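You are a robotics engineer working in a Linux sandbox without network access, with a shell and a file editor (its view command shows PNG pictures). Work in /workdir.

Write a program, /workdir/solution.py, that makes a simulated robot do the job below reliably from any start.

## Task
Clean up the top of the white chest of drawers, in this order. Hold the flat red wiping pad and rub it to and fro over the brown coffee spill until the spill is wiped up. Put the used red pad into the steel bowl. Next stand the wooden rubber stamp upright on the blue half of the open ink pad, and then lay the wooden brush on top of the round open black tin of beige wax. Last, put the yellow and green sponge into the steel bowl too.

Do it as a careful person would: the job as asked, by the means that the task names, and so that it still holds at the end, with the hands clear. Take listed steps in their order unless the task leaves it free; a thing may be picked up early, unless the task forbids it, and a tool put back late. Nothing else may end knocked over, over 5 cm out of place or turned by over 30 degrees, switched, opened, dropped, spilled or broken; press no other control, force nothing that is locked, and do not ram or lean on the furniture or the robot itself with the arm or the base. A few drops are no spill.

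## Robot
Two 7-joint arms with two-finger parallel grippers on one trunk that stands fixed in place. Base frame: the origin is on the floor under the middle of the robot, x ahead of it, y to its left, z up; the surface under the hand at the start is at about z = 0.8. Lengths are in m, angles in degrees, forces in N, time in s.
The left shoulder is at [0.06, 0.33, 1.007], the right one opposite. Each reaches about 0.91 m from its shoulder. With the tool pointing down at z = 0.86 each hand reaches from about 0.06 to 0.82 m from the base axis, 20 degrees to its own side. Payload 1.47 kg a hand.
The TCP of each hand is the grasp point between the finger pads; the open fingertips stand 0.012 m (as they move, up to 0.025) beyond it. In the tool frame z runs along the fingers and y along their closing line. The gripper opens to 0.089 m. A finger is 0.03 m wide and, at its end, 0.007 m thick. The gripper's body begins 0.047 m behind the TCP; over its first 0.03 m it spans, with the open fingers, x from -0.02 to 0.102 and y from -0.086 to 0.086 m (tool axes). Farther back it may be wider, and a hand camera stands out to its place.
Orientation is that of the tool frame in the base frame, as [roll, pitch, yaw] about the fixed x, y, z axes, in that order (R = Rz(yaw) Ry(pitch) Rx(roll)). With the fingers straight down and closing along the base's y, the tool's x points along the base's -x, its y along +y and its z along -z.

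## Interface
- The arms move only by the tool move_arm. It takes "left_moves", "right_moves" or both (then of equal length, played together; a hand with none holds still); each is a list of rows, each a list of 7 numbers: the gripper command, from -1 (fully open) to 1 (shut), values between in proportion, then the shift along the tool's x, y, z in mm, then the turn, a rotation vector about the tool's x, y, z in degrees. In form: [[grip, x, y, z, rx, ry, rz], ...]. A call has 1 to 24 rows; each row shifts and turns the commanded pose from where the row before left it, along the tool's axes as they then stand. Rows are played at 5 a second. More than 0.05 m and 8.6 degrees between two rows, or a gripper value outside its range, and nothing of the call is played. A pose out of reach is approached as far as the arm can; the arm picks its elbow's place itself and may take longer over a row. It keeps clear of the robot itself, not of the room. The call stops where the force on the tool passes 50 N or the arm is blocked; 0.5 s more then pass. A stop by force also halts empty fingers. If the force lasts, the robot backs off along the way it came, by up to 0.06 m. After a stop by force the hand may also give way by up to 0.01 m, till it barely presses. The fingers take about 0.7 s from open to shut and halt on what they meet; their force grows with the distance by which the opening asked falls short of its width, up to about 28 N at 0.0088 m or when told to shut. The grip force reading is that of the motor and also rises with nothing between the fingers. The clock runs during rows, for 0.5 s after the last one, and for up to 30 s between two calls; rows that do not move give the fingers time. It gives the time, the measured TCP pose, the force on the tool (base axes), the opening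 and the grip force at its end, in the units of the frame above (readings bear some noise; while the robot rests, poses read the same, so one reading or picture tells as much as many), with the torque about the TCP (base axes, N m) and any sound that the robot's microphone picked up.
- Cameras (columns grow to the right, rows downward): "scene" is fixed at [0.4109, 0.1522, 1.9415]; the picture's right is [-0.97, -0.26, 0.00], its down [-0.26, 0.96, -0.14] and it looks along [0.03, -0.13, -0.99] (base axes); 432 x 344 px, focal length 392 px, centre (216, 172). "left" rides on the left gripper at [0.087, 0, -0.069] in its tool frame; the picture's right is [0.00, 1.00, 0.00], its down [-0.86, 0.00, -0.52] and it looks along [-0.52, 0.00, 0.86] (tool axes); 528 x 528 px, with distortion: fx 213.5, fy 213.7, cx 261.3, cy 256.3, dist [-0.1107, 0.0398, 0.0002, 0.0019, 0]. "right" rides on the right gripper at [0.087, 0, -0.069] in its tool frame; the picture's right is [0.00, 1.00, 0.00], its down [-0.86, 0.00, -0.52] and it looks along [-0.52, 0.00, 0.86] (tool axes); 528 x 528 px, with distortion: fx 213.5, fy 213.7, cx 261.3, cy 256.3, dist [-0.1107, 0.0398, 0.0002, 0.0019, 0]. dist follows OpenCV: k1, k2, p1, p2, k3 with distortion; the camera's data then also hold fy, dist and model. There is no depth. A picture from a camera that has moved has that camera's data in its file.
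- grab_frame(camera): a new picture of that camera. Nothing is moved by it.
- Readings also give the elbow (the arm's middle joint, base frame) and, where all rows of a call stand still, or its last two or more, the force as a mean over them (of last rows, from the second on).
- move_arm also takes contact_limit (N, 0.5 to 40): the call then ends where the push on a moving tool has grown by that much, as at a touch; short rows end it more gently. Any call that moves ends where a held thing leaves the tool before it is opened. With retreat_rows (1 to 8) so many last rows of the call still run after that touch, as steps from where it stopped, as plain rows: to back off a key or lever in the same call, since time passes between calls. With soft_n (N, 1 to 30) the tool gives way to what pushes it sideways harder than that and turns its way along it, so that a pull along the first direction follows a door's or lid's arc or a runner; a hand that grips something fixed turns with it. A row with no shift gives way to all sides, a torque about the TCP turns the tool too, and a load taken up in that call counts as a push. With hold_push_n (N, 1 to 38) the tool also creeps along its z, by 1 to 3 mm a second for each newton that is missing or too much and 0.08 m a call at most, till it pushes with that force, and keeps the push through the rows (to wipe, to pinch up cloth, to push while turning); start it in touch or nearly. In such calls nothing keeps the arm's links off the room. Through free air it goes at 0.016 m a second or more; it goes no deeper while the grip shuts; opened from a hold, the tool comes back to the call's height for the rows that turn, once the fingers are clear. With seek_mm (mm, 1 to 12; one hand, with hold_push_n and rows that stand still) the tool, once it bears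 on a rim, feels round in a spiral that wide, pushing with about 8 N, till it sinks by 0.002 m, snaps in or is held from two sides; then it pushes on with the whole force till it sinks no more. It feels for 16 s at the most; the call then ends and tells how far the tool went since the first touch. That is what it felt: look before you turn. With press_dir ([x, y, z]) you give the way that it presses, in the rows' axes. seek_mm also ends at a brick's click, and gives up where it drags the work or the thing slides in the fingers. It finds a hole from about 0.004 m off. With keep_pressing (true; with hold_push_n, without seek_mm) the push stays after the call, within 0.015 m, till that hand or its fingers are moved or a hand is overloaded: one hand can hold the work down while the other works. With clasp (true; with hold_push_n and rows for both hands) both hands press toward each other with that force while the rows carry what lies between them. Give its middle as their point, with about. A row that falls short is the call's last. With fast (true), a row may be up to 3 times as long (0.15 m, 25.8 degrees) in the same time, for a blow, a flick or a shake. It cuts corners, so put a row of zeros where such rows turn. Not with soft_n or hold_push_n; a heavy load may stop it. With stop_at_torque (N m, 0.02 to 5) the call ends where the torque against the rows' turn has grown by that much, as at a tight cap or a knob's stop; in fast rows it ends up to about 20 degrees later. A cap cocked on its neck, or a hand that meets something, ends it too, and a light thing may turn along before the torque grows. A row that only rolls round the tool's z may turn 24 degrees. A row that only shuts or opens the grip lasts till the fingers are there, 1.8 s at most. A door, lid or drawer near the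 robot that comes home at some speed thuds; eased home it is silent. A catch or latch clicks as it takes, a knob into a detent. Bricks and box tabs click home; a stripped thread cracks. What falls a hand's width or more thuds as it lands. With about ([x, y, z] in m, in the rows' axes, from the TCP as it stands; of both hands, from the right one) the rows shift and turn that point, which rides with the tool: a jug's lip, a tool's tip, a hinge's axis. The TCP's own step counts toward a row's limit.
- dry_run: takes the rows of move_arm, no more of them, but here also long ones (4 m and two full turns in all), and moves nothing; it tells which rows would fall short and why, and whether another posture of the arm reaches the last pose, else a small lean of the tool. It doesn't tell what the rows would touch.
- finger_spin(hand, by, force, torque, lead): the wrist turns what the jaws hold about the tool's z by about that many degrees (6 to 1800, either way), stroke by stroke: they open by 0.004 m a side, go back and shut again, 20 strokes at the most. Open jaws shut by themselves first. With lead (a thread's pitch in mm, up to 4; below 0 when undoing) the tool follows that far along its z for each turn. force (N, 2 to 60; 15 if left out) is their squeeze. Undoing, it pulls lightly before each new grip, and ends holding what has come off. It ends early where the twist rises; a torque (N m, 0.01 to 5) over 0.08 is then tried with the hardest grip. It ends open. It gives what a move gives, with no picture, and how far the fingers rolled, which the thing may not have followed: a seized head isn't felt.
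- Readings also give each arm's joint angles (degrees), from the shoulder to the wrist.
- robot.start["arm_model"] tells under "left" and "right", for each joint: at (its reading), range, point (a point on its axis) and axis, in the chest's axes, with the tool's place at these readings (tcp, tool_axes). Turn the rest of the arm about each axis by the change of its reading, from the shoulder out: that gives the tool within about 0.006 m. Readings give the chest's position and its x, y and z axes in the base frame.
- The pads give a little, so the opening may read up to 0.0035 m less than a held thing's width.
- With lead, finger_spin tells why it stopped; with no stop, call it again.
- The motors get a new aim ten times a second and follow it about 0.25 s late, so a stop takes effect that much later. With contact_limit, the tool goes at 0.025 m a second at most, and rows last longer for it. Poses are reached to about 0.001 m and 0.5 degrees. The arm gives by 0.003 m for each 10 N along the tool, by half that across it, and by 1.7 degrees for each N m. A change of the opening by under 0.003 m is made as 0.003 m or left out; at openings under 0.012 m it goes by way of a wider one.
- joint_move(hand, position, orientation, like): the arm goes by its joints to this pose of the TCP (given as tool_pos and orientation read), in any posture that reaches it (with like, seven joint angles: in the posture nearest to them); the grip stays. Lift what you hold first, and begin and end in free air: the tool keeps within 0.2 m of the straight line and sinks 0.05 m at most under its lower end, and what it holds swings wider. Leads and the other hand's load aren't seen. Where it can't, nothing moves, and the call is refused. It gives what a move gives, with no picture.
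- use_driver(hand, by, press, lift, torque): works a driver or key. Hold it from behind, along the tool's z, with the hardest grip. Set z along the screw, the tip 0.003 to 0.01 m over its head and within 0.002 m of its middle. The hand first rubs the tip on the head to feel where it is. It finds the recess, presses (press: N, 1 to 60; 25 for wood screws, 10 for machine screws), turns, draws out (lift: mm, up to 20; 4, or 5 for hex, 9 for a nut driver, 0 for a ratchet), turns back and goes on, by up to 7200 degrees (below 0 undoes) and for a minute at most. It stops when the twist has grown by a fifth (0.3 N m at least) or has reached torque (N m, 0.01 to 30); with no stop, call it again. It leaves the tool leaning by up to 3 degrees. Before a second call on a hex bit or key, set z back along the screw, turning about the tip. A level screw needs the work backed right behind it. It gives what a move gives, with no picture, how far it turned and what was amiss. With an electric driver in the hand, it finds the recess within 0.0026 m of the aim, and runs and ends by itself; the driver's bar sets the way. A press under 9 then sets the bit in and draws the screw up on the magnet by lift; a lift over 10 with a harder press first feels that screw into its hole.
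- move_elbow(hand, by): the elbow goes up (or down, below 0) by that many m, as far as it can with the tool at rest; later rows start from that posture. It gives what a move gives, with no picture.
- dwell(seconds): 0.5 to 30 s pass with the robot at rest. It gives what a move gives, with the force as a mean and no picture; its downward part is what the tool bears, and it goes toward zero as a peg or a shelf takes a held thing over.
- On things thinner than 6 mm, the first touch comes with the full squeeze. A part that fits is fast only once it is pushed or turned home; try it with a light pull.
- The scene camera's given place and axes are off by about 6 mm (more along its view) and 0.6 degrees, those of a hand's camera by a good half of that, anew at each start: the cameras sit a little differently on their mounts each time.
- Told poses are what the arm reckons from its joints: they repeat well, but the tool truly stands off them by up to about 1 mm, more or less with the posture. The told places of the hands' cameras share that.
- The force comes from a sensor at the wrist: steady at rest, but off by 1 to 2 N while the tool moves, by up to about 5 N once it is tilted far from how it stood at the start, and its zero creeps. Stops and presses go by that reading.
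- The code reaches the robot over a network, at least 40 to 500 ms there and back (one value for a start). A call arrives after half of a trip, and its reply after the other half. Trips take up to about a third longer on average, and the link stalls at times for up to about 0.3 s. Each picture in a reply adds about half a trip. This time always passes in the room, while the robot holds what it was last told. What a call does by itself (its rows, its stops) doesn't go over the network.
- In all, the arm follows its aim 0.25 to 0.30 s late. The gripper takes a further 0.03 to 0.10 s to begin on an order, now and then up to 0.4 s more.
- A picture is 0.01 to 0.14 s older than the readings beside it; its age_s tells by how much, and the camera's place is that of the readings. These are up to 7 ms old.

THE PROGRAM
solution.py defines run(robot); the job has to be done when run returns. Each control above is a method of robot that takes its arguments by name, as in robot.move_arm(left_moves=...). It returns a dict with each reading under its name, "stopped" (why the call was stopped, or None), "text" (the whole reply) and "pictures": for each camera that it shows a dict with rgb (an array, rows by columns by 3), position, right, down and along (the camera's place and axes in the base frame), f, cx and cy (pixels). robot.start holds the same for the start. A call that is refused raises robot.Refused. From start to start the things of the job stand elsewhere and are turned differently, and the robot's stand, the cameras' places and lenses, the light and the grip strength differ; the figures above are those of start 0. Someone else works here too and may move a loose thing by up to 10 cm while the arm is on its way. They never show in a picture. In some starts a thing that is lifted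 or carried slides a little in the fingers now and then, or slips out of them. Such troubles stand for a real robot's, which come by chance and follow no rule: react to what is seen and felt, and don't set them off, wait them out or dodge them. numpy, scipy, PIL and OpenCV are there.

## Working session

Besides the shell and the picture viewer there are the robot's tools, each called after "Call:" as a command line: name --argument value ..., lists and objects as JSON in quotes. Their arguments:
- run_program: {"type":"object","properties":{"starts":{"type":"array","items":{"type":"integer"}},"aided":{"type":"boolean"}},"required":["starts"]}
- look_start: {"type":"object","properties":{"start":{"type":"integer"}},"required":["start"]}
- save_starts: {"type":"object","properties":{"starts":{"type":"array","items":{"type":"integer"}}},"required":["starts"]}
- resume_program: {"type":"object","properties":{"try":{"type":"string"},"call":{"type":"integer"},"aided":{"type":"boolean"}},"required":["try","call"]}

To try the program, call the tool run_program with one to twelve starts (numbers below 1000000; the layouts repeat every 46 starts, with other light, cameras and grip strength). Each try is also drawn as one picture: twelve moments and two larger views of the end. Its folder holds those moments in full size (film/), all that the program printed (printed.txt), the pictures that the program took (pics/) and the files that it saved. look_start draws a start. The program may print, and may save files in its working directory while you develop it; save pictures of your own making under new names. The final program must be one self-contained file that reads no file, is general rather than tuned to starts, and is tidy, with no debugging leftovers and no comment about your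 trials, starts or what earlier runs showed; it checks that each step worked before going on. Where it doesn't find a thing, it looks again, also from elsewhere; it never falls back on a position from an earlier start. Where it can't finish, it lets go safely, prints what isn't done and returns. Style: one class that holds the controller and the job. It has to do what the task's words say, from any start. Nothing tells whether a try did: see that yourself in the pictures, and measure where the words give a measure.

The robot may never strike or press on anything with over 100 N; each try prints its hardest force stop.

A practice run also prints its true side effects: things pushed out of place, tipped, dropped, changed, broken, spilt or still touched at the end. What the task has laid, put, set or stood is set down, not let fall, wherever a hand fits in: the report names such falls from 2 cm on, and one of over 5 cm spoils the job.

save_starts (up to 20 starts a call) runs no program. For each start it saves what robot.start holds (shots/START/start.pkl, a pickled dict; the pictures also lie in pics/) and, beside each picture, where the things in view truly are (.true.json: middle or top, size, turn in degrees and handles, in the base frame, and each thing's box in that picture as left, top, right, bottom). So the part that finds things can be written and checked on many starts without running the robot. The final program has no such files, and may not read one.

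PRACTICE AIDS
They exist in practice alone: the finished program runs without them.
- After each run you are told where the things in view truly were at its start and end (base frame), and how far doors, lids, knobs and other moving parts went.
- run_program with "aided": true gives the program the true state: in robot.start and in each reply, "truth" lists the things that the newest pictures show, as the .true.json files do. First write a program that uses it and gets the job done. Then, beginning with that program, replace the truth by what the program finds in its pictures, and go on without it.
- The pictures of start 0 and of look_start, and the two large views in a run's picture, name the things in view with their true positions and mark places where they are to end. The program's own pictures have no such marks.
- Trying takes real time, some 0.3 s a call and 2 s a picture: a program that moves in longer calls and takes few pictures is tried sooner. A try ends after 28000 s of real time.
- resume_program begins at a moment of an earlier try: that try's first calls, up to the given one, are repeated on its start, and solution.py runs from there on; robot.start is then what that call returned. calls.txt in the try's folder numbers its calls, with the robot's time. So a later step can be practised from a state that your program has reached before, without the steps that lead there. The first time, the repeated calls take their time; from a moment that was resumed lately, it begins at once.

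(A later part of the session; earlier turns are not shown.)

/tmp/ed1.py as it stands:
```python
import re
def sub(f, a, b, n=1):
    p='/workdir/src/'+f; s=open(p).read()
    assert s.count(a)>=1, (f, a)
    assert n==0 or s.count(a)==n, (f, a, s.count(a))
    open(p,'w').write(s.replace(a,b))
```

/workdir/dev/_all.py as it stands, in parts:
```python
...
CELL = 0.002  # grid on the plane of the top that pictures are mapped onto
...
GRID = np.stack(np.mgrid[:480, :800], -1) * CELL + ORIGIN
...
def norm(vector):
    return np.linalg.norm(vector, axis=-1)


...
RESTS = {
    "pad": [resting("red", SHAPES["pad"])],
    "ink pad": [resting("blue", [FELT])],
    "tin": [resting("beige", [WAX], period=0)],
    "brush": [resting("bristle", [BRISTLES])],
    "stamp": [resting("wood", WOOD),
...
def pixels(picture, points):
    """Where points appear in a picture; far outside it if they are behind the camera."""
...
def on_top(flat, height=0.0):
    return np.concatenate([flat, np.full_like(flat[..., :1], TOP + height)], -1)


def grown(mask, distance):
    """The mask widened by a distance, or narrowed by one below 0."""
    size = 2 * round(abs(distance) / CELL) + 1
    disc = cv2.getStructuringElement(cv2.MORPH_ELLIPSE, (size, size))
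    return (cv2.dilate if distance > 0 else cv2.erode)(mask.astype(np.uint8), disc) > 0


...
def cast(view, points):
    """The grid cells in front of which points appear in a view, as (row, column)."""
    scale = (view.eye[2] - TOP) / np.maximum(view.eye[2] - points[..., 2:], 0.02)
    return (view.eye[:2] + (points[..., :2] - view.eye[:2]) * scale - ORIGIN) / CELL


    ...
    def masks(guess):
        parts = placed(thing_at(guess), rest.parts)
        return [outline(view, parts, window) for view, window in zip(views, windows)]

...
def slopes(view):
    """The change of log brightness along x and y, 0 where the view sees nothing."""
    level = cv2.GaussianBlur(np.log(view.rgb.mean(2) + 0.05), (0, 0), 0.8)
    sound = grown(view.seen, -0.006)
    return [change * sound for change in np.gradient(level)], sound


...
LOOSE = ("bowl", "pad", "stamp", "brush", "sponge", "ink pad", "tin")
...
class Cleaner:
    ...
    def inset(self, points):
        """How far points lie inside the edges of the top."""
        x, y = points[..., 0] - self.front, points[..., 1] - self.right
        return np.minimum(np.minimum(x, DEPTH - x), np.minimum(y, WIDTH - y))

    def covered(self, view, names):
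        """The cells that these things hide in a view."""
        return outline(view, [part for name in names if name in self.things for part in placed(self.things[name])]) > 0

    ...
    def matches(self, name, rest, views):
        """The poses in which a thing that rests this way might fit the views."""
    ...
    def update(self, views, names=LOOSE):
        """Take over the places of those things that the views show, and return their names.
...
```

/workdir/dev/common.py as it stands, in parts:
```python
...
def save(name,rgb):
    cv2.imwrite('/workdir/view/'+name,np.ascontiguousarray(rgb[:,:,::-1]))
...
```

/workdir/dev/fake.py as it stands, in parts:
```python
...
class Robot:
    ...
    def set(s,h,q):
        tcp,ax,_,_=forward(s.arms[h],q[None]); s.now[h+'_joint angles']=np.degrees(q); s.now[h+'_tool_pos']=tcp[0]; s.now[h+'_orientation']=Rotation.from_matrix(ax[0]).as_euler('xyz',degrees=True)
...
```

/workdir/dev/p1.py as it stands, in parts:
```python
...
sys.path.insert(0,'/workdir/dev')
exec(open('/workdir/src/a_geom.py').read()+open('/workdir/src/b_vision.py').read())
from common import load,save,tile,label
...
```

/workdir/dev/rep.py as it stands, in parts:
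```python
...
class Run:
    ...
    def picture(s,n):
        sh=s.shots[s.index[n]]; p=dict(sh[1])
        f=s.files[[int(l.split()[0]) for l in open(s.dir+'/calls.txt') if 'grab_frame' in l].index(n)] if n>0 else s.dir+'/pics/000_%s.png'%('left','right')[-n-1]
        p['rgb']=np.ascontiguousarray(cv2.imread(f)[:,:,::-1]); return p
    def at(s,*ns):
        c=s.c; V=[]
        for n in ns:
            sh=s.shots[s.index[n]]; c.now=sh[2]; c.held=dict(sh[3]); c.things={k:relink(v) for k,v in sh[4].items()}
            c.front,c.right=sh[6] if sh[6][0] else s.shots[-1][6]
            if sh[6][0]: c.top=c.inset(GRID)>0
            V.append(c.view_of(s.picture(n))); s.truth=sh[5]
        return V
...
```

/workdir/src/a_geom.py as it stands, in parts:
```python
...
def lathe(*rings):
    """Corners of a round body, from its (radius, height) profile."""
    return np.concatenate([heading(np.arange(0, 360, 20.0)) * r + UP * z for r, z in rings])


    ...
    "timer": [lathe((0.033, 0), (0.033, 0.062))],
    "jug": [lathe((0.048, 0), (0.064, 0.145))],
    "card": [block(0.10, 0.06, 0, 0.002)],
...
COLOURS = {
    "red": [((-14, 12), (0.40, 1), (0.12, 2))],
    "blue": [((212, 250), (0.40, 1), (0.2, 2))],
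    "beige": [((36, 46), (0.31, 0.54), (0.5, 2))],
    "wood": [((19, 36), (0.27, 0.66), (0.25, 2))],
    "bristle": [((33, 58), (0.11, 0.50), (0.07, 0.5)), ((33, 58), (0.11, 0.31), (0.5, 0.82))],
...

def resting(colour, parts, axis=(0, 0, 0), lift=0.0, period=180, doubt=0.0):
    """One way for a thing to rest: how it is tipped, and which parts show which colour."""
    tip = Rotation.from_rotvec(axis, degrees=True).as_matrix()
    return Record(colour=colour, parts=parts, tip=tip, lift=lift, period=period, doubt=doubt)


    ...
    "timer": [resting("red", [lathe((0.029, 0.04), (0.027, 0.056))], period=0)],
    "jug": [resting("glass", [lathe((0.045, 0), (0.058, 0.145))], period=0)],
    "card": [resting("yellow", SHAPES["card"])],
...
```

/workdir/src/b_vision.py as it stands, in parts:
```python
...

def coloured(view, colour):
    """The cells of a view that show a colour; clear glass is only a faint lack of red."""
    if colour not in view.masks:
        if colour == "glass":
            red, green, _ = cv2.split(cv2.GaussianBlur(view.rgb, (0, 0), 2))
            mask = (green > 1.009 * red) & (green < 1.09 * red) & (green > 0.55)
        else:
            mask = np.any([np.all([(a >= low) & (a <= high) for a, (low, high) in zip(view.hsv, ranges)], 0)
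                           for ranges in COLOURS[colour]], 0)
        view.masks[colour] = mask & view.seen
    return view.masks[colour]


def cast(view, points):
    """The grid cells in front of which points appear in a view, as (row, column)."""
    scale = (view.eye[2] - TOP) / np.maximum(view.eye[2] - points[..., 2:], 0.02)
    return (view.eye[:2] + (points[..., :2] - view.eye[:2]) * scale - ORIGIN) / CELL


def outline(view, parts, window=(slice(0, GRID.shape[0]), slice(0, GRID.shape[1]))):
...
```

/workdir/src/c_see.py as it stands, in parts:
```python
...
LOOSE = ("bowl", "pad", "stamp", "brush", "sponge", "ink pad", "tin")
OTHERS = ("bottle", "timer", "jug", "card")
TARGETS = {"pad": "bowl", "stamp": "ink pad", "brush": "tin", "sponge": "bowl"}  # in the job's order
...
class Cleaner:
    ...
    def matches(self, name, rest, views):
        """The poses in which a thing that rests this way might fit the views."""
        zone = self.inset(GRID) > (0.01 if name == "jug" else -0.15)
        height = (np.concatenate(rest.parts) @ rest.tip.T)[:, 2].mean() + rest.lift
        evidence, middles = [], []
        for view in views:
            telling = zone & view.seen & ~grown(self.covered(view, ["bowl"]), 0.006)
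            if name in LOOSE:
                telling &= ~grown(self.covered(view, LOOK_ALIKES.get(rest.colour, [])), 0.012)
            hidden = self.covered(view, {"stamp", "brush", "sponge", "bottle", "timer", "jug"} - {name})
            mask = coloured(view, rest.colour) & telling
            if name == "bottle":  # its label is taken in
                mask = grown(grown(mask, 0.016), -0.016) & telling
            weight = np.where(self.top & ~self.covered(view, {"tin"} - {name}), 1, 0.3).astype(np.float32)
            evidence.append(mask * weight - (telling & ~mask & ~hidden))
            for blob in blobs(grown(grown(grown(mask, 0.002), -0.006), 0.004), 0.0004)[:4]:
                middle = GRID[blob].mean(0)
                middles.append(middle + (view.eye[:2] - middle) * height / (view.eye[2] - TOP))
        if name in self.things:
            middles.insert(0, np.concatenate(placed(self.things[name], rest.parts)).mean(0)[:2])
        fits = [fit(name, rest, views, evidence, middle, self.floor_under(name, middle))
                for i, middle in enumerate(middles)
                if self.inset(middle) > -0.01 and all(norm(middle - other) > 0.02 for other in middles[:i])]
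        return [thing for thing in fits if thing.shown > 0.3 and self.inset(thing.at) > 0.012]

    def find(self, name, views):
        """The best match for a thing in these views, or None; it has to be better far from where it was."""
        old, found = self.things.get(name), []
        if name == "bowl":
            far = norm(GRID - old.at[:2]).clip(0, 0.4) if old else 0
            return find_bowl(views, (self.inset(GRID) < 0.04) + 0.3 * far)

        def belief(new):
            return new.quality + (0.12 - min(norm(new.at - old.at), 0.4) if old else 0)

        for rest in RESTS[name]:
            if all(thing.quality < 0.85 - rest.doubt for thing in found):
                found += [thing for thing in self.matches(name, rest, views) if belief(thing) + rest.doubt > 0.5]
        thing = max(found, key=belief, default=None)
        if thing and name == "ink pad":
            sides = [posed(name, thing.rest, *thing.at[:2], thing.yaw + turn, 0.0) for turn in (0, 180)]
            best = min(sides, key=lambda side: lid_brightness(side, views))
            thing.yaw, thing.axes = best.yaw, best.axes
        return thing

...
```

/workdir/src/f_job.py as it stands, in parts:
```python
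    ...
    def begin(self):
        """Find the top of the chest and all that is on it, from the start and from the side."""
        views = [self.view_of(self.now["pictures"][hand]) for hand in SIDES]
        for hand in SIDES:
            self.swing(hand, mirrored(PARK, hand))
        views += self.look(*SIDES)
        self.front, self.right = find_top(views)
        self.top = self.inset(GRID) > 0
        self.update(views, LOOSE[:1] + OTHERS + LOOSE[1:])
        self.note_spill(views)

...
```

```bash
cd /workdir; cat /tmp/d5.py; cat dev/rep.py; ls runs | tr '\n' ' '; cat dev/fake.py | head -120
```

```text
exec(open('/workdir/dev/rep.py').read())
def glass(view,top,kind):
    red,green,blue=cv2.split(cv2.GaussianBlur(view.rgb,(0,0),2))
    if kind==0: return (green>1.009*red)&(green<1.09*red)&(green>0.55)&view.seen
    tint=green/(red+1e-3) if kind!=2 else (green+blue)/(2*red+1e-3)
    plain=(view.seen&top&(np.abs(tint-1)<0.04)&(green>0.7)).astype(np.float32)
    local=cv2.blur(tint*plain,(161,161))/(cv2.blur(plain,(161,161))+1e-4)
    return (tint>local+(0.007 if kind!=3 else 0.005))&(tint<1.09)&(green>0.55)&view.seen
runs=[os.path.basename(os.path.dirname(f)) for f in sorted(glob.glob('/workdir/runs/*/shots.pkl'))]
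seen=set()
for run in runs[::-1]:
    st=int(run.split('start')[1])
    if st in seen or int(run[:3])<14: continue
    seen.add(st)
    if len(seen)%2!=int(sys.argv[1]): continue
    R=Run(run); V=R.at(-1,-2,3,4); c=R.c; c.things={}; c.top=c.inset(GRID)>0; c.update(V,['bowl','bottle','timer'])
    true=np.array(R.shots[-1][5]['job card']['centre'][:2])+[0.205,0.14]; out=[]
    for kind in range(4):
        for v in V: v.masks['glass']=glass(v,c.top,kind)
        m=c.matches('jug',RESTS['jug'][0],V); good=[t for t in m if norm(t.at[:2]-true)<0.04]; bad=[t.quality for t in m if norm(t.at[:2]-true)>=0.04]
        g=max(good,key=lambda t:t.quality,default=None)
        out.append((f'{g.quality:.2f} e{1000*norm(g.at[:2]-true):2.0f}' if g else 'none    ')+f' /{max(bad,default=0):.2f}')
    print(st,' | '.join(out),flush=True)
import sys,time,pickle,copy,os,glob
os.environ['OMP_NUM_THREADS']='1'; os.environ['OPENBLAS_NUM_THREADS']='1'
sys.path.insert(0,'/workdir/dev')
SRC=''.join(open('/workdir/src/'+f).read() for f in ('a_geom.py','b_vision.py','c_see.py','d_move.py','e_plan.py','f_job.py'))
exec(compile(SRC,'/workdir/dev/_all.py','exec')); open('/workdir/dev/_all.py','w').write(SRC)
cv2.setNumThreads(1)
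from common import load,save,tile,label
np.set_printoptions(precision=3,suppress=True,linewidth=200)
NAMES={'bowl':'steel bowl','pad':'scouring pad','ink pad':'ink pad','tin':'open tin of shoe wax','sponge':'sponge','stamp':'rubber stamp','brush':'pale wax brush','bottle':'proofer spray','jug':'measuring jug','timer':'dial','card':'job card'}
def relink(t):
    t=copy.copy(t)
    if t.name in RESTS:
        same=[r for r in RESTS[t.name] if np.allclose(r.tip,t.rest.tip) and r.colour==t.rest.colour]
        t.rest=same[0] if same else RESTS[t.name][0]
    return t
class Run:
    def __init__(s,run):
        s.dir=glob.glob('/workdir/runs/'+run+'*')[0] if not os.path.isdir('/workdir/runs/'+run) else '/workdir/runs/'+run
        s.shots=pickle.load(open(s.dir+'/shots.pkl','rb')); s.start=int(s.dir.split('start')[-1])
        s.c=Cleaner(Record(start=load(s.start%46)[0]))
        s.index={}; s.files=[f for f in sorted(glob.glob(s.dir+'/pics/*.png'),key=lambda f:int(os.path.basename(f).split('_')[0])) if '/000_' not in f]
        for k,sh in enumerate(s.shots): s.index[sh[0] if sh[0] else -k-1]=k
    def picture(s,n):
        sh=s.shots[s.index[n]]; p=dict(sh[1])
        f=s.files[[int(l.split()[0]) for l in open(s.dir+'/calls.txt') if 'grab_frame' in l].index(n)] if n>0 else s.dir+'/pics/000_%s.png'%('left','right')[-n-1]
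        p['rgb']=np.ascontiguousarray(cv2.imread(f)[:,:,::-1]); return p
    def at(s,*ns):
        c=s.c; V=[]
        for n in ns:
            sh=s.shots[s.index[n]]; c.now=sh[2]; c.held=dict(sh[3]); c.things={k:relink(v) for k,v in sh[4].items()}
            c.front,c.right=sh[6] if sh[6][0] else s.shots[-1][6]
            if sh[6][0]: c.top=c.inset(GRID)>0
            V.append(c.view_of(s.picture(n))); s.truth=sh[5]
        return V
def show(v): return ((v.rgb*170).clip(0,255)*np.where(v.seen,1,0.5)[...,None]+np.where(v.seen,0,1)[...,None]*[60,0,60]).astype(np.uint8)
def crop(v,thing,r=0.09,mask=None,parts=None,z=4):
    im=show(v); c=cast(v,thing.at+[0,0,0.02]).astype(int); k=int(r/CELL)
    w=(slice(max(c[0]-k,0),c[0]+k),slice(max(c[1]-k,0),c[1]+k))
    im=cv2.resize(im[w],None,fx=z,fy=z,interpolation=cv2.INTER_CUBIC)
    for m,col in ((mask,(0,255,0)),(outline(v,placed(thing,parts or thing.rest.parts)),(255,0,255))):
        if m is not None:
            cs,_=cv2.findContours(cv2.resize(m[w].astype(np.uint8),None,fx=z,fy=z,interpolation=cv2.INTER_NEAREST),cv2.RETR_LIST,cv2.CHAIN_APPROX_NONE); cv2.drawContours(im,cs,-1,col,1)
    return im[::-1,::-1]
def truly(T,n):
    t=T[NAMES[n]]; yaw=t.get('yaw',0)
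    if 'corners' in t:
        k=np.array(t['corners']); e=max([k[1]-k[0],k[2]-k[1]],key=lambda v:norm(v[:2])); yaw=float(bearing(e))
    if n=='brush': yaw-=90
    fl=t['foot_top_z'][0]-TOP if 'foot_top_z' in t else 0
    return posed(n,RESTS[n][0] if n in RESTS else resting(None,SHAPES[n]),*t['centre'][:2],yaw,fl)
004_start0 005_start0 006_start0 006_start1 007_start0 008_start0 009_start0 010_start0 011_start0 012_start46 012_start47 012_start48 012_start49 013_start0 013_start1 014_start10 014_start2 014_start3 014_start4 014_start5 014_start8 015_start4 016_start10 017_start10 018_start10 018_start3 018_start9 019_start3 020_start12 020_start17 020_start18 020_start31 021_start31 022_start31 023_start17 023_start23 023_start25 023_start33 023_start42 023_start45 024_start17 import sys,time,pickle,copy,os
os.environ['OMP_NUM_THREADS']='1'; os.environ['OPENBLAS_NUM_THREADS']='1'
sys.path.insert(0,'/workdir/dev')
SRC=''.join(open('/workdir/src/'+f).read() for f in ('a_geom.py','b_vision.py','c_see.py','d_move.py','e_plan.py','f_job.py'))
open('/tmp/sol_%d.py'%os.getpid(),'w').write(SRC)
exec(compile(SRC,'/tmp/sol_%d.py'%os.getpid(),'exec'))
cv2.setNumThreads(1)
from common import load,save,tile,label
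np.set_printoptions(precision=3,suppress=True,linewidth=200)
NAMES={'bowl':'steel bowl','pad':'scouring pad','ink pad':'ink pad','tin':'open tin of shoe wax','sponge':'sponge','stamp':'rubber stamp','brush':'pale wax brush','bottle':'proofer spray','jug':'measuring jug','timer':'kitchen timer'}
def offset(T):
    return np.array(T['job card']['centre'][:2])-[0.43,0.35] if 'job card' in T else np.array(T['proofer spray']['centre'][:2])-[0.43,-0.332]
def true_things(T):
    out={}; T=dict(T); o=offset(T)
    T['measuring jug']={'centre':list(o+[0.635,0.49])}; T['kitchen timer']={'centre':list(o+[0.71,0.35])}
    for n,tn in NAMES.items():
        t=T.get(tn) or (T.get('dial') if n=='timer' else None)
        if not t: continue
        yaw=t.get('yaw',0)
        if 'corners' in t:
            k=np.array(t['corners']); e=max([k[1]-k[0],k[2]-k[1]],key=lambda v:norm(v[:2])); yaw=float(bearing(e))
        if n=='brush': yaw-=90
        rest=RESTS[n][0] if n in RESTS else resting(None,SHAPES[n])
        if n=='bottle' and t.get('tilt',0)>45:
            out[n]=posed(n,RESTS[n][1],*(np.array(t['centre'][:2])-0.11*heading(yaw+93)[:2]),yaw+93,0.0); continue
        out[n]=posed(n,rest,*t['centre'][:2],yaw,0.0); out[n].shown=1
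    return out
class Robot:
    class Refused(Exception): pass
    def __init__(s,d):
        s.start=d; s.now={k:v for k,v in d.items() if k!='pictures'}; s.arms={h:arm_model(d,h) for h in SIDES}; s.t=0; s.calls=0; s.heldgap={h:0 for h in SIDES}; s.log=[]
    def set(s,h,q):
        tcp,ax,_,_=forward(s.arms[h],q[None]); s.now[h+'_joint angles']=np.degrees(q); s.now[h+'_tool_pos']=tcp[0]; s.now[h+'_orientation']=Rotation.from_matrix(ax[0]).as_euler('xyz',degrees=True)
    def move_arm(s,left_moves=None,right_moves=None,**kw):
        h='left' if left_moves else 'right'; rows=np.array(left_moves or right_moves)
        assert len(rows)<=24 and norm(rows[:,1:4]).max()<=50 and norm(rows[:,4:]).max()<=8.6 and np.abs(rows[:,0]).max()<=1,rows
        p=np.array(s.now[h+'_tool_pos']); R=Rotation.from_euler('xyz',s.now[h+'_orientation'],degrees=True).as_matrix(); q=np.radians(s.now[h+'_joint angles'])
        for r in rows:
            p=p+R@r[1:4]/1000; R=R@Rotation.from_rotvec(r[4:],degrees=True).as_matrix()
            q=inverse(s.arms[h],q[None],np.r_[p,angles_of(R)][None],4)[0][0]
        s.set(h,q); s.now[h+'_finger_gap']=max(OPEN*(1-rows[-1,0])/2,s.heldgap[h]); s.now[h+'_grasp_force']=20; s.now['stopped']=None
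        s.t+=0.2*len(rows)+0.8; s.calls+=1
        return dict(s.now)
    def joint_move(s,hand,position,orientation,like):
        s.set(hand,np.radians(like)); s.t+=3; s.calls+=1; return dict(s.now)
class Fake(Cleaner):
    def __init__(s,d,T,verbose=False):
        super().__init__(Robot(d)); s.world=true_things(T); s.T=T; s.notes=[]; s.verbose=verbose
    def note(s,t):
        s.notes.append(t)
        if s.verbose: print(t)
    def look(s,*c): return []
    def update(s,views,names=LOOSE):
        shown={n for n in names if n in s.world}
        for n in shown: s.things[n]=copy.copy(s.world[n])
        return shown
    def begin(s):
        views=[s.view_of(s.now['pictures'][h]) for h in SIDES]
        for h in SIDES: s.swing(h,mirrored(PARK,h))
        off=offset(s.T); s.front,s.right=0.34+off[0],-0.40+off[1]
        s.top=s.inset(GRID)>0; s.update([],names=LOOSE+OTHERS)
        cells=norm((GRID-off-[0.51,0.05])/[0.037,0.037])<1; s.truespill=cells
        Cleaner.note_spill(s,views)
        if s.spill is None: s.spill=s.dirty=cells; s.note('NOSPILL')
    def note_spill(s,v): pass
    def residue(s,h): return np.zeros_like(s.spill),np.zeros_like(s.spill)
    def shed(s,h,p): pass
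    def holds(s,h,n):
        s.robot.heldgap[h]=s.now[h+'_finger_gap']={'pad':0.007,'stamp':0.031,'brush':0.036,'sponge':0.042}[n]; return True
    def feel(s,h,goal,force=2.5,near=0.01):
        touch=bool(s.held[h]) or s.gap(h)<0.002 or force==3
        s.play(h,s.rows(h,[lifted(goal,0.007) if touch else goal],0.005)); return touch
    def pick(s,name,goal,plan):
        s.note(f'{name} {plan.hand[0]} g{plan.grasp[3:].round()} r{plan.release[3:].round()}'.replace('. ',' ').replace('.]',']').replace('  ',' '))
        h=super().pick(name,goal,plan)
        if h: del s.world[name]
        return h
    def let_go(s,h):
        l=s.held[h]; p=s.pose(h); R=frames(p[3:]); at=p[:3]+R@l.at; s.robot.heldgap[h]=0
        if norm((at-s.world['bowl'].at)[:2])<0.06: s.in_bowl.add(l.name)
        else:
            t=posed(l.name,RESTS[l.name][0],*at[:2],float(bearing((R@l.axes)[:,0])),s.floor_under(l.name,at[:2])); t.shown=1; s.world[l.name]=t
        super().let_go(h)
    def shove(s,name,shifts):
        sh=super().shove(name,shifts); s.world[name].at=s.world[name].at+sh; s.note(f'SHOVE {name} {sh[:2]}'); return sh
    def stroke(s,h,d):
        r=super().stroke(h,d); s.note(f'stroke {r[0][3]:.0f} {norm(r[0][:3]-r[1][:3]):.2f} {r[2].sum()/d.sum():.2f}'); return r
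    def recover(s):
        import traceback
        s.note('TROUBLE '+str(sys.exc_info()[1])); 
        if s.verbose: traceback.print_exc()
        super().recover()
if __name__=='__main__':
    import io,contextlib
    starts=[int(a) for a in sys.argv[1:] if a!='v']
    for st in starts:
        d,T=load(st); c=Fake(d,T,'v' in sys.argv); t=time.time(); o=io.StringIO()
        if 'v' in sys.argv: c.work()
        else:
            with contextlib.redirect_stdout(o): c.work()
        print(st,f'cpu {time.time()-t:.0f} sim {c.robot.t:.0f} calls {c.robot.calls}',' | '.join(c.notes)[:700],o.getvalue().splitlines()[-1:],flush=True)
```

```bash
cd /workdir; cat > /tmp/d6.py <<'EOF'
exec(open('/workdir/dev/rep.py').read())
def rim(views,radius,height,soft,width):
    reach=round((radius+0.018)/CELL)
    x,y=np.mgrid[-reach:reach+1,-reach:reach+1]*CELL
    ring=np.exp(-((np.hypot(x,y)-radius)/width)**2); ring/=ring.sum()
    twice=2*np.arctan2(y,x)
    match,known=np.zeros(GRID.shape[:2],np.float32),[]
    for view in views:
        (dx,dy),sound=slopes(view)
        square=dx*dx+dy*dy+soft**2
        cells=cast(view,on_top(GRID,height)).astype(np.float32)
        layers=np.stack([(dx*dx-dy*dy)/square,2*dx*dy/square,sound],-1).astype(np.float32)
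        layers=cv2.split(cv2.remap(layers,cells[...,1],cells[...,0],cv2.INTER_LINEAR))
        for layer,kernel in zip(layers,(np.cos(twice),np.sin(twice))):
            match+=cv2.filter2D(layer,-1,ring*kernel,borderType=cv2.BORDER_CONSTANT)
        known.append(cv2.filter2D(layers[2],-1,ring,borderType=cv2.BORDER_CONSTANT))
    return match/(sum(known)+0.3)
runs=[os.path.basename(os.path.dirname(f)) for f in sorted(glob.glob('/workdir/runs/*/shots.pkl'))]
seen=set()
for run in runs[::-1]:
    st=int(run.split('start')[1])
    if st in seen or int(run[:3])<12 or int(run[:3]) in (15,16,17,19,21,22,24): continue
    seen.add(st)
    if len(seen)%2!=int(sys.argv[1]): continue
    try: R=Run(run); V=R.at(-1,-2,3,4)
    except Exception as e: print(st,'skip',e); continue
    c=R.c; c.things={}; c.top=c.inset(GRID)>0; c.update(V,['bowl','bottle','timer'])
    card=R.shots[-1][5].get('job card')
    if not card: print(st,'no truth'); continue
    true=np.array(card['centre'][:2])+[0.205,0.14]; out=[]
    for (r,h,soft,w) in ((0.058,0.145,0.025,0.004),(0.058,0.145,0.012,0.004),(0.055,0.14,0.012,0.004),(0.055,0.13,0.012,0.004),(0.045,0.003,0.012,0.004)):
        q=rim(V,r,h,soft,w)-(c.inset(GRID)<0.04)
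        near=norm(GRID-true)<0.03
        b=np.unravel_index(np.argmax(q*near),q.shape); bad=np.unravel_index(np.argmax(q*(norm(GRID-true)>0.05)),q.shape)
        out.append(f'{q[b]:.2f} {(1000*(GRID[b]-true)).round()}/{q[bad]:.2f}')
    print(st,' | '.join(out),flush=True)
EOF
(python3 /tmp/d6.py 0 > /tmp/o0 2>&1 & python3 /tmp/d6.py 1 > /tmp/o1 2>&1; wait); cat /tmp/o0 /tmp/o1
```

```text
42 0.17 [19. 18.]/0.27 | 0.22 [19. 18.]/0.26 | 0.22 [19. 22.]/0.22 | 0.17 [-27. -12.]/0.25 | 0.35 [-17.  -6.]/0.65
25 0.17 [-17.  -2.]/0.24 | 0.26 [-17.  -2.]/0.26 | 0.27 [-25. -10.]/0.27 | 0.29 [-23.  -6.]/0.25 | 0.32 [-13.  -8.]/0.64
17 0.12 [-15.  -2.]/0.29 | 0.18 [-23. -10.]/0.33 | 0.17 [-23.  -8.]/0.34 | 0.17 [-17.   2.]/0.32 | 0.25 [-9.  4.]/0.61
18 0.15 [-15.  -4.]/0.19 | 0.21 [-15.  -2.]/0.23 | 0.16 [-27. -12.]/0.21 | 0.17 [-17.   2.]/0.20 | 0.35 [-17.  -4.]/0.72
9 0.16 [-17.  -8.]/0.25 | 0.24 [-17.  -8.]/0.30 | 0.23 [-23.  -8.]/0.26 | 0.27 [-21.  -4.]/0.22 | 0.41 [-15.  -2.]/0.66
10 0.13 [-19.  -4.]/0.29 | 0.19 [-19.  -4.]/0.31 | 0.15 [-21.  -6.]/0.29 | 0.14 [-17.   2.]/0.26 | 0.32 [-17. -12.]/0.67
5 0.20 [-19.   2.]/0.29 | 0.27 [-19.   2.]/0.31 | 0.20 [-23.   0.]/0.30 | 0.22 [-17.   6.]/0.29 | 0.31 [-19.  -8.]/0.65
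2 0.14 [-15.   2.]/0.21 | 0.20 [-15.   2.]/0.22 | 0.16 [-19.   4.]/0.26 | 0.17 [-27.  -8.]/0.25 | 0.30 [-19.   2.]/0.65
0 0.12 [-15.   0.]/0.23 | 0.20 [-17.   0.]/0.23 | 0.18 [-11.  -4.]/0.23 | 0.17 [-15.  -8.]/0.25 | 0.39 [-17.  -6.]/0.66
45 0.16 [13. -2.]/0.27 | 0.20 [-21.  -2.]/0.30 | 0.22 [15.  6.]/0.35 | 0.21 [25. 12.]/0.27 | 0.27 [-21.  -2.]/0.63
33 0.16 [13.  8.]/0.29 | 0.22 [13.  8.]/0.30 | 0.20 [15. 12.]/0.25 | 0.17 [17. 18.]/0.26 | 0.27 [-17.  -4.]/0.62
23 0.17 [21.  0.]/0.29 | 0.21 [21.  0.]/0.30 | 0.23 [27.  6.]/0.29 | 0.16 [27. 12.]/0.28 | 0.36 [-13.   0.]/0.62
31 0.17 [11. -2.]/0.24 | 0.22 [11. -0.]/0.30 | 0.21 [11.  4.]/0.29 | 0.22 [15. 10.]/0.24 | 0.37 [-19.  -4.]/0.71
12 0.13 [17.  6.]/0.25 | 0.19 [-15.   2.]/0.28 | 0.18 [21. 12.]/0.26 | 0.16 [-23.  -8.]/0.24 | 0.38 [-15.  -6.]/0.70
3 0.16 [-15.  -0.]/0.21 | 0.23 [-15.   2.]/0.24 | 0.19 [-27. -12.]/0.22 | 0.23 [-27. -12.]/0.24 | 0.36 [-17.   2.]/0.64
8 0.11 [25. -0.]/0.23 | 0.15 [-13.   4.]/0.25 | 0.14 [25.  6.]/0.23 | 0.14 [-27. -12.]/0.21 | 0.33 [-15.  -6.]/0.73
4 0.15 [21. 16.]/0.25 | 0.20 [21. 16.]/0.29 | 0.20 [25. 16.]/0.28 | 0.14 [-25. -16.]/0.22 | 0.36 [-15.  -6.]/0.66
1 0.12 [-23.  -2.]/0.18 | 0.20 [-21.  -0.]/0.19 | 0.17 [-23.   4.]/0.20 | 0.15 [-13.  -6.]/0.24 | 0.41 [-21.  -0.]/0.66
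```

```bash
cd /workdir; python3 - <<'EOF'
s=open('/tmp/d6.py').read()
s=s[:s.index("runs=[")]
s+='''
for run in ('023_start33','020_start18','023_start17'):
    R=Run(run); V=R.at(-1,-2,3,4); c=R.c
    true=np.array(R.shots[-1][5]['job card']['centre'][:2])+[0.205,0.14]
    print(run)
    for h in (0.003,0.09,0.11,0.12,0.13,0.14,0.15,0.16):
        out=[]
        for r in (0.034,0.04,0.046,0.052,0.058):
            q=rim(V[::2],r,h,0.012,0.004); near=norm(GRID-true)<0.035
            b=np.unravel_index(np.argmax(q*near),q.shape); out.append(f'{q[b]:.2f} {(1000*(GRID[b]-true)).round()}')
        print(h,' | '.join(out))
    if run=='023_start33':
        ims=[]
        for n in (-1,3):
            p=R.picture(n); u,v=pixels(p,on_top(true,0.07)); u,v=int(u),int(v)
            im=p['rgb'][max(v-55,0):v+55,max(u-55,0):u+55].astype(float); im=((im-im.mean())*3+150).clip(0,255).astype(np.uint8)
            ims.append(cv2.resize(im,(550,550),interpolation=cv2.INTER_CUBIC))
        save(np.hstack(ims))
'''
open('/tmp/d7.py','w').write(s)
EOF
python3 /tmp/d7.py
```

```text
023_start33
0.003 0.22 [-33.  -6.] | 0.18 [-27.   2.] | 0.25 [-15.  -2.] | 0.36 [-13.   2.] | 0.30 [-5.  6.]
0.09 0.21 [-25.  24.] | 0.23 [-17.  20.] | 0.24 [-19.  12.] | 0.24 [-15.  10.] | 0.25 [-17.  -0.]
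0.11 0.23 [-29.   6.] | 0.23 [-33.  -0.] | 0.21 [-33. -10.] | 0.25 [-33. -10.] | 0.24 [-31. -16.]
0.12 0.20 [-33.  -6.] | 0.16 [-33.  -8.] | 0.14 [-31. -16.] | 0.13 [21. 28.] | 0.16 [25. 22.]
0.13 0.12 [-1. 34.] | 0.16 [ 5. 30.] | 0.17 [11. 32.] | 0.16 [21. 28.] | 0.17 [19. 18.]
0.14 0.13 [ -1. -24.] | 0.14 [ 1. 24.] | 0.16 [ 7. 34.] | 0.18 [11. 16.] | 0.20 [33. -8.]
0.15 0.18 [33. 10.] | 0.19 [33.  4.] | 0.22 [33. -4.] | 0.21 [ 33. -10.] | 0.19 [9. 4.]
0.16 0.22 [33.  8.] | 0.22 [29. -2.] | 0.22 [ 27. -10.] | 0.21 [ 27. -16.] | 0.19 [-1.  2.]Traceback (most recent call last):
  File "/tmp/d7.py", line 35, in <module>
    save(np.hstack(ims))
    ~~~~^^^^^^^^^^^^^^^^
TypeError: save() missing 1 required positional argument: 'rgb'
```

View /workdir/view/m.png

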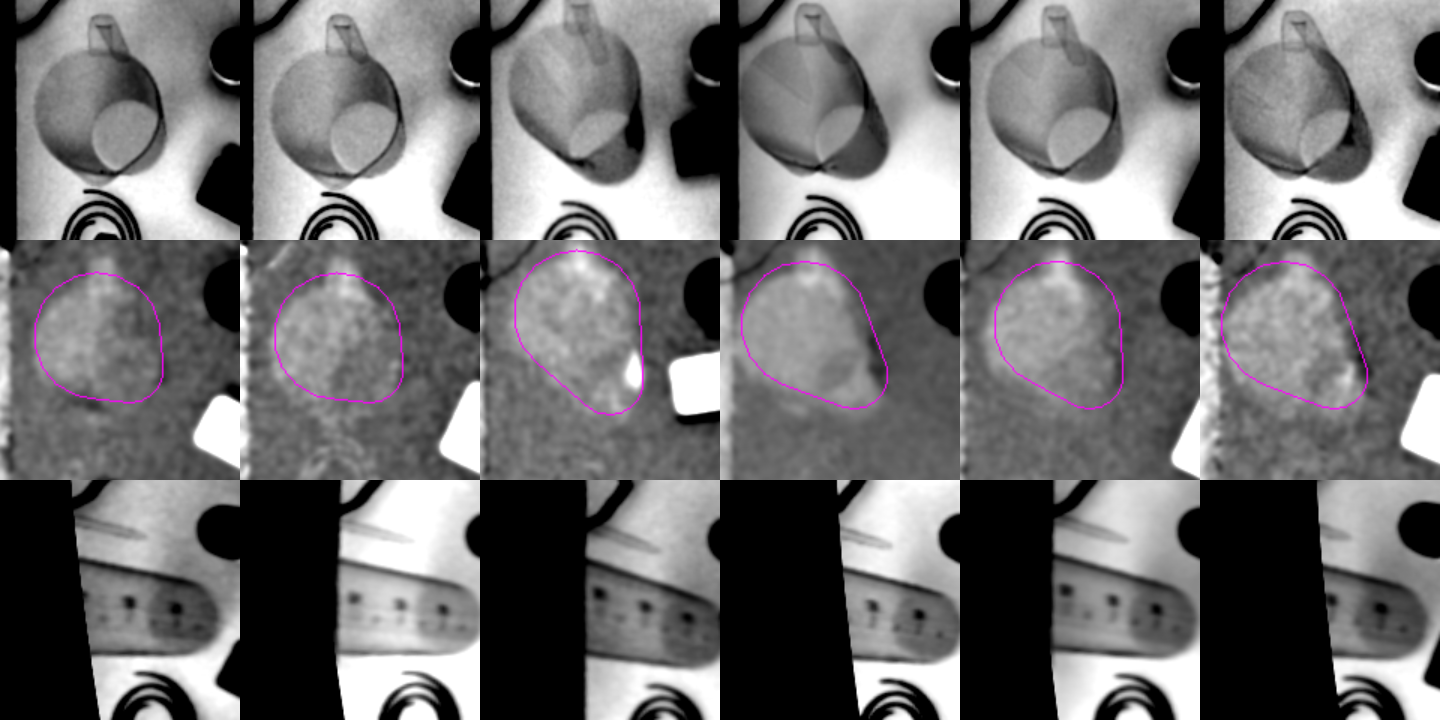

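```bash
cd /workdir; python3 - <<'EOF'
exec(open('/tmp/ed1.py').read())
sub('b_vision.py','''    """The cells of a view that show a colour; clear glass is only a faint lack of red."""''','''    """The cells of a view that show a colour; clear glass only has a little less red than its surroundings."""''')
sub('b_vision.py','''            mask = (green > 1.009 * red) & (green < 1.09 * red) & (green > 0.55)
''','''            tint = green / (red + 1e-3)
            plain = (view.seen & (np.abs(tint - 1) < 0.04) & (green > 0.7)).astype(np.float32)
            around = cv2.blur(tint * plain, (161, 161)) / (cv2.blur(plain, (161, 161)) + 1e-4)
            mask = (tint > around + 0.005) & (tint < 1.09) & (green > 0.55)
''')
EOF
cat > /tmp/d8.py <<'EOF'
exec(open('/workdir/dev/rep.py').read())
runs=[os.path.basename(os.path.dirname(f)) for f in sorted(glob.glob('/workdir/runs/*/shots.pkl'))]
seen=set()
for run in runs[::-1]:
    st=int(run.split('start')[1])
    if st in seen or int(run[:3])<12 or int(run[:3]) in (15,16,17,19,21,22,24): continue
    seen.add(st)
    if len(seen)%2!=int(sys.argv[1]): continue
    R=Run(run); V=R.at(-1,-2,3,4)
    c=R.c; c.things={}; c.top=c.inset(GRID)>0; c.update(V,['bowl','bottle','timer'])
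    true=np.array(R.shots[-1][5]['job card']['centre'][:2])+[0.205,0.14]; out=[]
    for VV in (V,V[2:],V[2:3],V[::2]):
        m=c.matches('jug',RESTS['jug'][0],VV); good=[t for t in m if norm(t.at[:2]-true)<0.04]; bad=[t.quality for t in m if norm(t.at[:2]-true)>=0.04]
        g=max(good,key=lambda t:t.quality,default=None)
        out.append((f'{g.quality:.2f} e{1000*norm(g.at[:2]-true):2.0f}' if g else 'none    ')+f' /{max(bad,default=0):.2f}')
    print(st,' | '.join(out),flush=True)
EOF
(python3 /tmp/d8.py 0 > /tmp/o0 2>&1 & python3 /tmp/d8.py 1 > /tmp/o1 2>&1; wait); cat /tmp/o0 /tmp/o1
```

```text
42 0.50 e 4 /0.03 | 0.38 e13 /0.18 | none     /0.20 | 0.46 e16 /-0.13
25 0.36 e 9 /0.40 | 0.43 e 6 /0.35 | 0.44 e 6 /0.00 | 0.37 e 6 /0.28
17 0.32 e 7 /0.29 | 0.32 e35 /0.27 | 0.36 e35 /0.39 | 0.35 e 7 /0.40
18 0.61 e12 /0.38 | 0.62 e 9 /0.18 | 0.61 e 9 /0.23 | 0.59 e11 /0.49
9 0.55 e 9 /0.19 | 0.45 e14 /0.24 | 0.46 e11 /0.00 | 0.49 e12 /0.16
10 0.55 e15 /0.32 | 0.49 e 9 /0.44 | 0.48 e 8 /-0.01 | 0.56 e15 /0.18
5 0.52 e 7 /0.17 | 0.55 e13 /0.46 | none     /0.49 | 0.54 e 8 /0.06
2 0.65 e17 /0.35 | 0.56 e10 /0.30 | 0.55 e12 /0.00 | 0.64 e11 /0.36
0 0.68 e11 /0.20 | 0.54 e10 /0.38 | 0.40 e20 /0.46 | 0.53 e10 /0.24
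45 0.48 e27 /0.41 | 0.49 e 6 /0.07 | 0.47 e10 /0.21 | 0.43 e16 /0.00
33 0.63 e 9 /0.13 | 0.55 e14 /0.23 | none     /0.16 | 0.60 e 6 /0.09
23 0.48 e 7 /0.08 | 0.50 e 6 /0.13 | 0.50 e 9 /0.09 | 0.47 e 7 /0.05
31 0.63 e13 /0.61 | 0.56 e13 /0.88 | none     /0.38 | 0.52 e 6 /0.11
12 0.48 e18 /0.43 | 0.52 e14 /0.46 | 0.54 e14 /0.31 | 0.50 e20 /0.47
3 0.60 e14 /0.28 | 0.60 e 9 /0.51 | 0.59 e 7 /0.41 | 0.56 e10 /0.33
8 0.58 e12 /0.33 | 0.42 e15 /0.28 | none     /0.21 | 0.56 e19 /0.27
4 0.51 e11 /0.17 | 0.36 e14 /0.26 | none     /0.08 | 0.40 e13 /0.17
1 0.69 e16 /0.14 | 0.62 e20 /0.24 | 0.60 e17 /0.13 | 0.63 e14 /-0.07
```

```bash
cd /workdir; cat > /tmp/d8.py <<'EOF'
exec(open('/workdir/dev/rep.py').read())
def glass(view,top,kind,cov):
    red,green,blue=cv2.split(cv2.GaussianBlur(view.rgb,(0,0),2 if kind<3 else 3))
    tint=green/(red+1e-3)
    plain=(view.seen&top&(np.abs(tint-1)<0.04)&(green>0.7)).astype(np.float32)
    def around(a): return cv2.blur(a*plain,(161,161))/(cv2.blur(plain,(161,161))+1e-4)
    m=(tint>around(tint)+(0.005 if kind!=4 else 0.004))&(tint<1.09)&(green>0.55)&view.seen
    if kind>=1: m&=~grown(cov,0.01)
    if kind>=2: m&=green<around(green)*1.0
    return m
runs=[os.path.basename(os.path.dirname(f)) for f in sorted(glob.glob('/workdir/runs/*/shots.pkl'))]
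seen=set()
for run in runs[::-1]:
    st=int(run.split('start')[1])
    if st in seen or int(run[:3])<12 or int(run[:3]) in (15,16,17,19,21,22,24): continue
    seen.add(st)
    if len(seen)%2!=int(sys.argv[1]): continue
    R=Run(run); V=R.at(-1,-2,3,4)
    c=R.c; c.things={}; c.top=c.inset(GRID)>0; c.update(V,['bowl','bottle','timer','card']+list(LOOSE[1:]))
    true=np.array(R.shots[-1][5]['job card']['centre'][:2])+[0.205,0.14]; out=[]
    for kind in range(5):
        for v in V: v.masks['glass']=glass(v,c.top,kind,c.covered(v,c.things))
        m=c.matches('jug',RESTS['jug'][0],V); good=[t for t in m if norm(t.at[:2]-true)<0.04]; bad=[t for t in m if norm(t.at[:2]-true)>=0.04]
        g=max(good,key=lambda t:t.quality,default=None); b=max(bad,key=lambda t:t.quality,default=None)
        out.append((f'{g.quality:.2f} e{1000*norm(g.at[:2]-true):2.0f}' if g else 'none    ')+(f' /{b.quality:.2f}' if b else '      ')+(f'{(b.at[:2]-true).round(2)}' if b and b.quality>0.3 else ''))
    print(st,' | '.join(out),flush=True)
EOF
(python3 /tmp/d8.py 0 > /tmp/o0 2>&1 & python3 /tmp/d8.py 1 > /tmp/o1 2>&1; wait); cat /tmp/o0 /tmp/o1
```

```text
42 0.58 e 9 /0.16 | 0.58 e 9 /0.10 | 0.44 e11 /0.22 | 0.45 e13 /-0.02 | 0.52 e13 /0.27
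25 0.39 e13 /0.34[-0.14 -0.75] | 0.39 e13 /0.17 | 0.34 e15 /0.20 | 0.30 e13 /0.21 | 0.32 e14 /0.24
17 0.40 e10 /0.28 | 0.40 e10 /0.28 | 0.34 e12 /0.15 | 0.32 e11 /0.14 | 0.34 e11 /0.12
18 0.67 e13 /0.22 | 0.67 e13 /-0.04 | 0.61 e15 /0.12 | 0.60 e15 /-0.01 | 0.63 e15 /-0.01
9 0.51 e16 /0.24 | 0.51 e16 /0.04 | 0.45 e20 /0.04 | 0.43 e18 /0.04 | 0.46 e15 /0.06
10 0.58 e16 /0.00 | 0.58 e16 /0.23 | 0.52 e19 /0.25 | 0.52 e18 /0.25 | 0.57 e18 /0.25
5 0.52 e 8 /0.24 | 0.52 e 8 /0.00 | 0.44 e14 /0.01 | 0.43 e17 /-0.01 | 0.46 e15 /-0.00
2 0.64 e19 /0.45[-0.22 -0.81] | 0.65 e17 /-0.03 | 0.53 e16 /0.01 | 0.51 e13 /0.18 | 0.56 e15 /0.00
0 0.73 e11 /0.13 | 0.73 e11 /-0.04 | 0.59 e13 /-0.14 | 0.57 e14 /-0.02 | 0.61 e13 /0.06
45 0.52 e17 /0.24 | 0.52 e17 /0.26 | 0.48 e21 /0.27 | 0.47 e18 /0.23 | 0.52 e17 /0.20
33 0.68 e10 /0.22 | 0.69 e10 /-0.01 | 0.56 e13       | 0.56 e13 /0.12 | 0.58 e14 /0.11
23 0.56 e 9 /0.08 | 0.56 e 9 /0.08 | 0.47 e12 /0.33[-0.05 -0.  ] | 0.46 e13 /0.09 | 0.55 e12 /0.08
31 0.66 e16 /0.09 | 0.66 e16 /0.08 | 0.52 e17 /0.04 | 0.50 e17 /0.04 | 0.54 e19 /0.06
12 0.50 e20 /0.39[-0.05 -0.02] | 0.50 e20 /0.39[-0.05 -0.02] | 0.46 e10 /0.37[-0.05 -0.02] | 0.46 e11 /0.37[-0.04 -0.02] | 0.50 e11 /0.40[-0.04 -0.02]
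3 0.60 e14 /0.10 | 0.60 e14 /-0.07 | 0.56 e16 /-0.02 | 0.56 e15 /-0.00 | 0.59 e16 /-0.00
8 0.53 e30 /0.13 | 0.53 e30 /0.03 | 0.38 e26       | 0.38 e28       | 0.45 e23      
4 0.57 e12 /0.05 | 0.57 e12 /0.05 | 0.46 e17       | 0.45 e17       | 0.49 e15 /0.36[-0.06 -0.05]
1 0.74 e17 /0.20 | 0.74 e17 /-0.01 | 0.63 e23       | 0.62 e23 /0.06 | 0.65 e23 /0.07
```

```bash
cd /workdir; python3 - <<'EOF'
exec(open('/tmp/ed1.py').read())
s=open('/workdir/src/b_vision.py').read()
a=s.index('def coloured(view, colour):'); b=s.index('def cast(view, points):')
s=s[:a]+'''def coloured(view, colour):
    """The cells of a view that show a colour."""
    if colour not in view.masks:
        view.masks[colour] = view.seen & np.any(
            [np.all([(a >= low) & (a <= high) for a, (low, high) in zip(view.hsv, ranges)], 0)
             for ranges in COLOURS[colour]], 0)
    return view.masks[colour]


def glassy(view, top):
    """The cells of a view that have a little less red than the top round them, as clear glass has."""
    red, green, _ = cv2.split(cv2.GaussianBlur(view.rgb, (0, 0), 2))
    tint = green / (red + 1e-3)
    plain = (view.seen & top & (np.abs(tint - 1) < 0.04) & (green > 0.7)).astype(np.float32)
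    around = cv2.blur(tint * plain, (161, 161)) / (cv2.blur(plain, (161, 161)) + 1e-4)
    return (tint > around + 0.005) & (tint < 1.09) & (green > 0.55)


'''+s[b:]
open('/workdir/src/b_vision.py','w').write(s)
sub('a_geom.py','''def resting(colour, parts, axis=(0, 0, 0), lift=0.0, period=180, doubt=0.0):
    """One way for a thing to rest: how it is tipped, and which parts show which colour."""
    tip = Rotation.from_rotvec(axis, degrees=True).as_matrix()
    return Record(colour=colour, parts=parts, tip=tip, lift=lift, period=period, doubt=doubt)
''','''def resting(colour, parts, axis=(0, 0, 0), lift=0.0, period=180, doubt=0.0, least=0.5):
    """One way for a thing to rest: how it is tipped, which parts show which colour, and how well at least."""
    tip = Rotation.from_rotvec(axis, degrees=True).as_matrix()
    return Record(colour=colour, parts=parts, tip=tip, lift=lift, period=period, doubt=doubt, least=least)
''')
sub('a_geom.py','''[lathe((0.045, 0), (0.058, 0.145))], period=0)],''','''[lathe((0.045, 0), (0.058, 0.145))], period=0, least=0.15)],''')
sub('a_geom.py','''"jug": [lathe((0.048, 0), (0.064, 0.145))],''','''"jug": [lathe((0.05, 0), (0.068, 0.145))],''')
sub('c_see.py','''            hidden = self.covered(view, {"stamp", "brush", "sponge", "bottle", "timer", "jug"} - {name})
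            mask = coloured(view, rest.colour) & telling
''','''            elif name == "jug":
                telling &= ~grown(self.covered(view, self.things.keys() - {name}), 0.01)
            hidden = self.covered(view, {"stamp", "brush", "sponge", "bottle", "timer", "jug"} - {name})
            mask = telling & (glassy(view, self.top) if name == "jug" else coloured(view, rest.colour))
''')
sub('c_see.py','''if belief(thing) + rest.doubt > 0.5]''','''if belief(thing) + rest.doubt > rest.least]''')
sub('c_see.py','''OTHERS = ("bottle", "timer", "jug", "card")''','''OTHERS = ("bottle", "timer", "card")''')
sub('f_job.py','''LOOSE[:1] + OTHERS + LOOSE[1:])''','''LOOSE[:1] + OTHERS + LOOSE[1:] + ("jug",))''')
EOF
sed -i 's/s.update(\[\],names=LOOSE+OTHERS)/s.update([],names=LOOSE+OTHERS+("jug",))/' dev/fake.py
cat > /tmp/d8.py <<'EOF'
exec(open('/workdir/dev/rep.py').read())
runs=[os.path.basename(os.path.dirname(f)) for f in sorted(glob.glob('/workdir/runs/*/shots.pkl'))]
seen=set()
for run in runs[::-1]:
    st=int(run.split('start')[1])
    if st in seen or int(run[:3])<12 or int(run[:3]) in (15,16,17,19,21,22,24): continue
    seen.add(st)
    if len(seen)%2!=int(sys.argv[1]): continue
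    R=Run(run); V=R.at(-1,-2,3,4)
    c=R.c; c.things={}; c.top=c.inset(GRID)>0; c.update(V,LOOSE[:1]+OTHERS+LOOSE[1:])
    true=np.array(R.shots[-1][5]['job card']['centre'][:2])+[0.205,0.14]; out=[]
    m=c.matches('jug',RESTS['jug'][0],V)
    print(st,' | '.join(f'{t.quality:.2f} {(1000*(t.at[:2]-true)).round()}' for t in sorted(m,key=lambda t:-t.quality)[:3]),flush=True)
EOF
(python3 /tmp/d8.py 0 > /tmp/o0 2>&1 & python3 /tmp/d8.py 1 > /tmp/o1 2>&1; wait); cat /tmp/o0 /tmp/o1
```

```text
42 0.58 [-8.  3.] | 0.48 [-20.  -7.] | 0.47 [-0.  8.]
25 0.39 [-13.   4.] | 0.37 [-11.   4.] | 0.20 [-136. -741.]
17 0.40 [-9.  4.] | 0.28 [ 8. 42.] | 0.24 [-11.  19.]
18 0.67 [-13.  -2.] | 0.67 [-13.   0.] | 0.62 [-13.  -2.]
9 0.51 [-15.  -6.] | 0.51 [-15.  -5.] | 0.38 [-15.   4.]
10 0.58 [-16.   0.] | 0.56 [-17.  -0.] | 0.50 [-14.   4.]
5 0.52 [-6.  5.] | 0.47 [-5. 15.] | 0.46 [ 7. 14.]
2 0.65 [-17.   4.] | 0.61 [-11.   7.] | 0.56 [-11.   5.]
0 0.73 [-11.   4.] | 0.65 [-10.   6.] | 0.64 [-10.   6.]
45 0.52 [-13.  11.] | 0.51 [-13.  10.] | 0.51 [-28.   2.]
33 0.69 [-10.   2.] | 0.67 [-10.   5.] | 0.66 [-9.  2.]
23 0.56 [-7.  6.] | 0.56 [-7.  5.] | 0.44 [-27.  -2.]
31 0.66 [-16.   2.] | 0.63 [-13.   0.] | 0.58 [-14.   3.]
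12 0.50 [ 4. 20.] | 0.47 [ 0. 14.] | 0.40 [-29.  -8.]
3 0.60 [-13.   6.] | 0.60 [-13.   8.] | 0.58 [-13.   5.]
8 0.53 [ 5. 29.] | 0.52 [ 1. 22.] | 0.51 [-13.  11.]
4 0.57 [-7.  9.] | 0.57 [-8.  2.] | 0.50 [-6.  0.]
1 0.74 [-17.  -0.] | 0.71 [-15.   8.] | 0.69 [-18.   0.]
```

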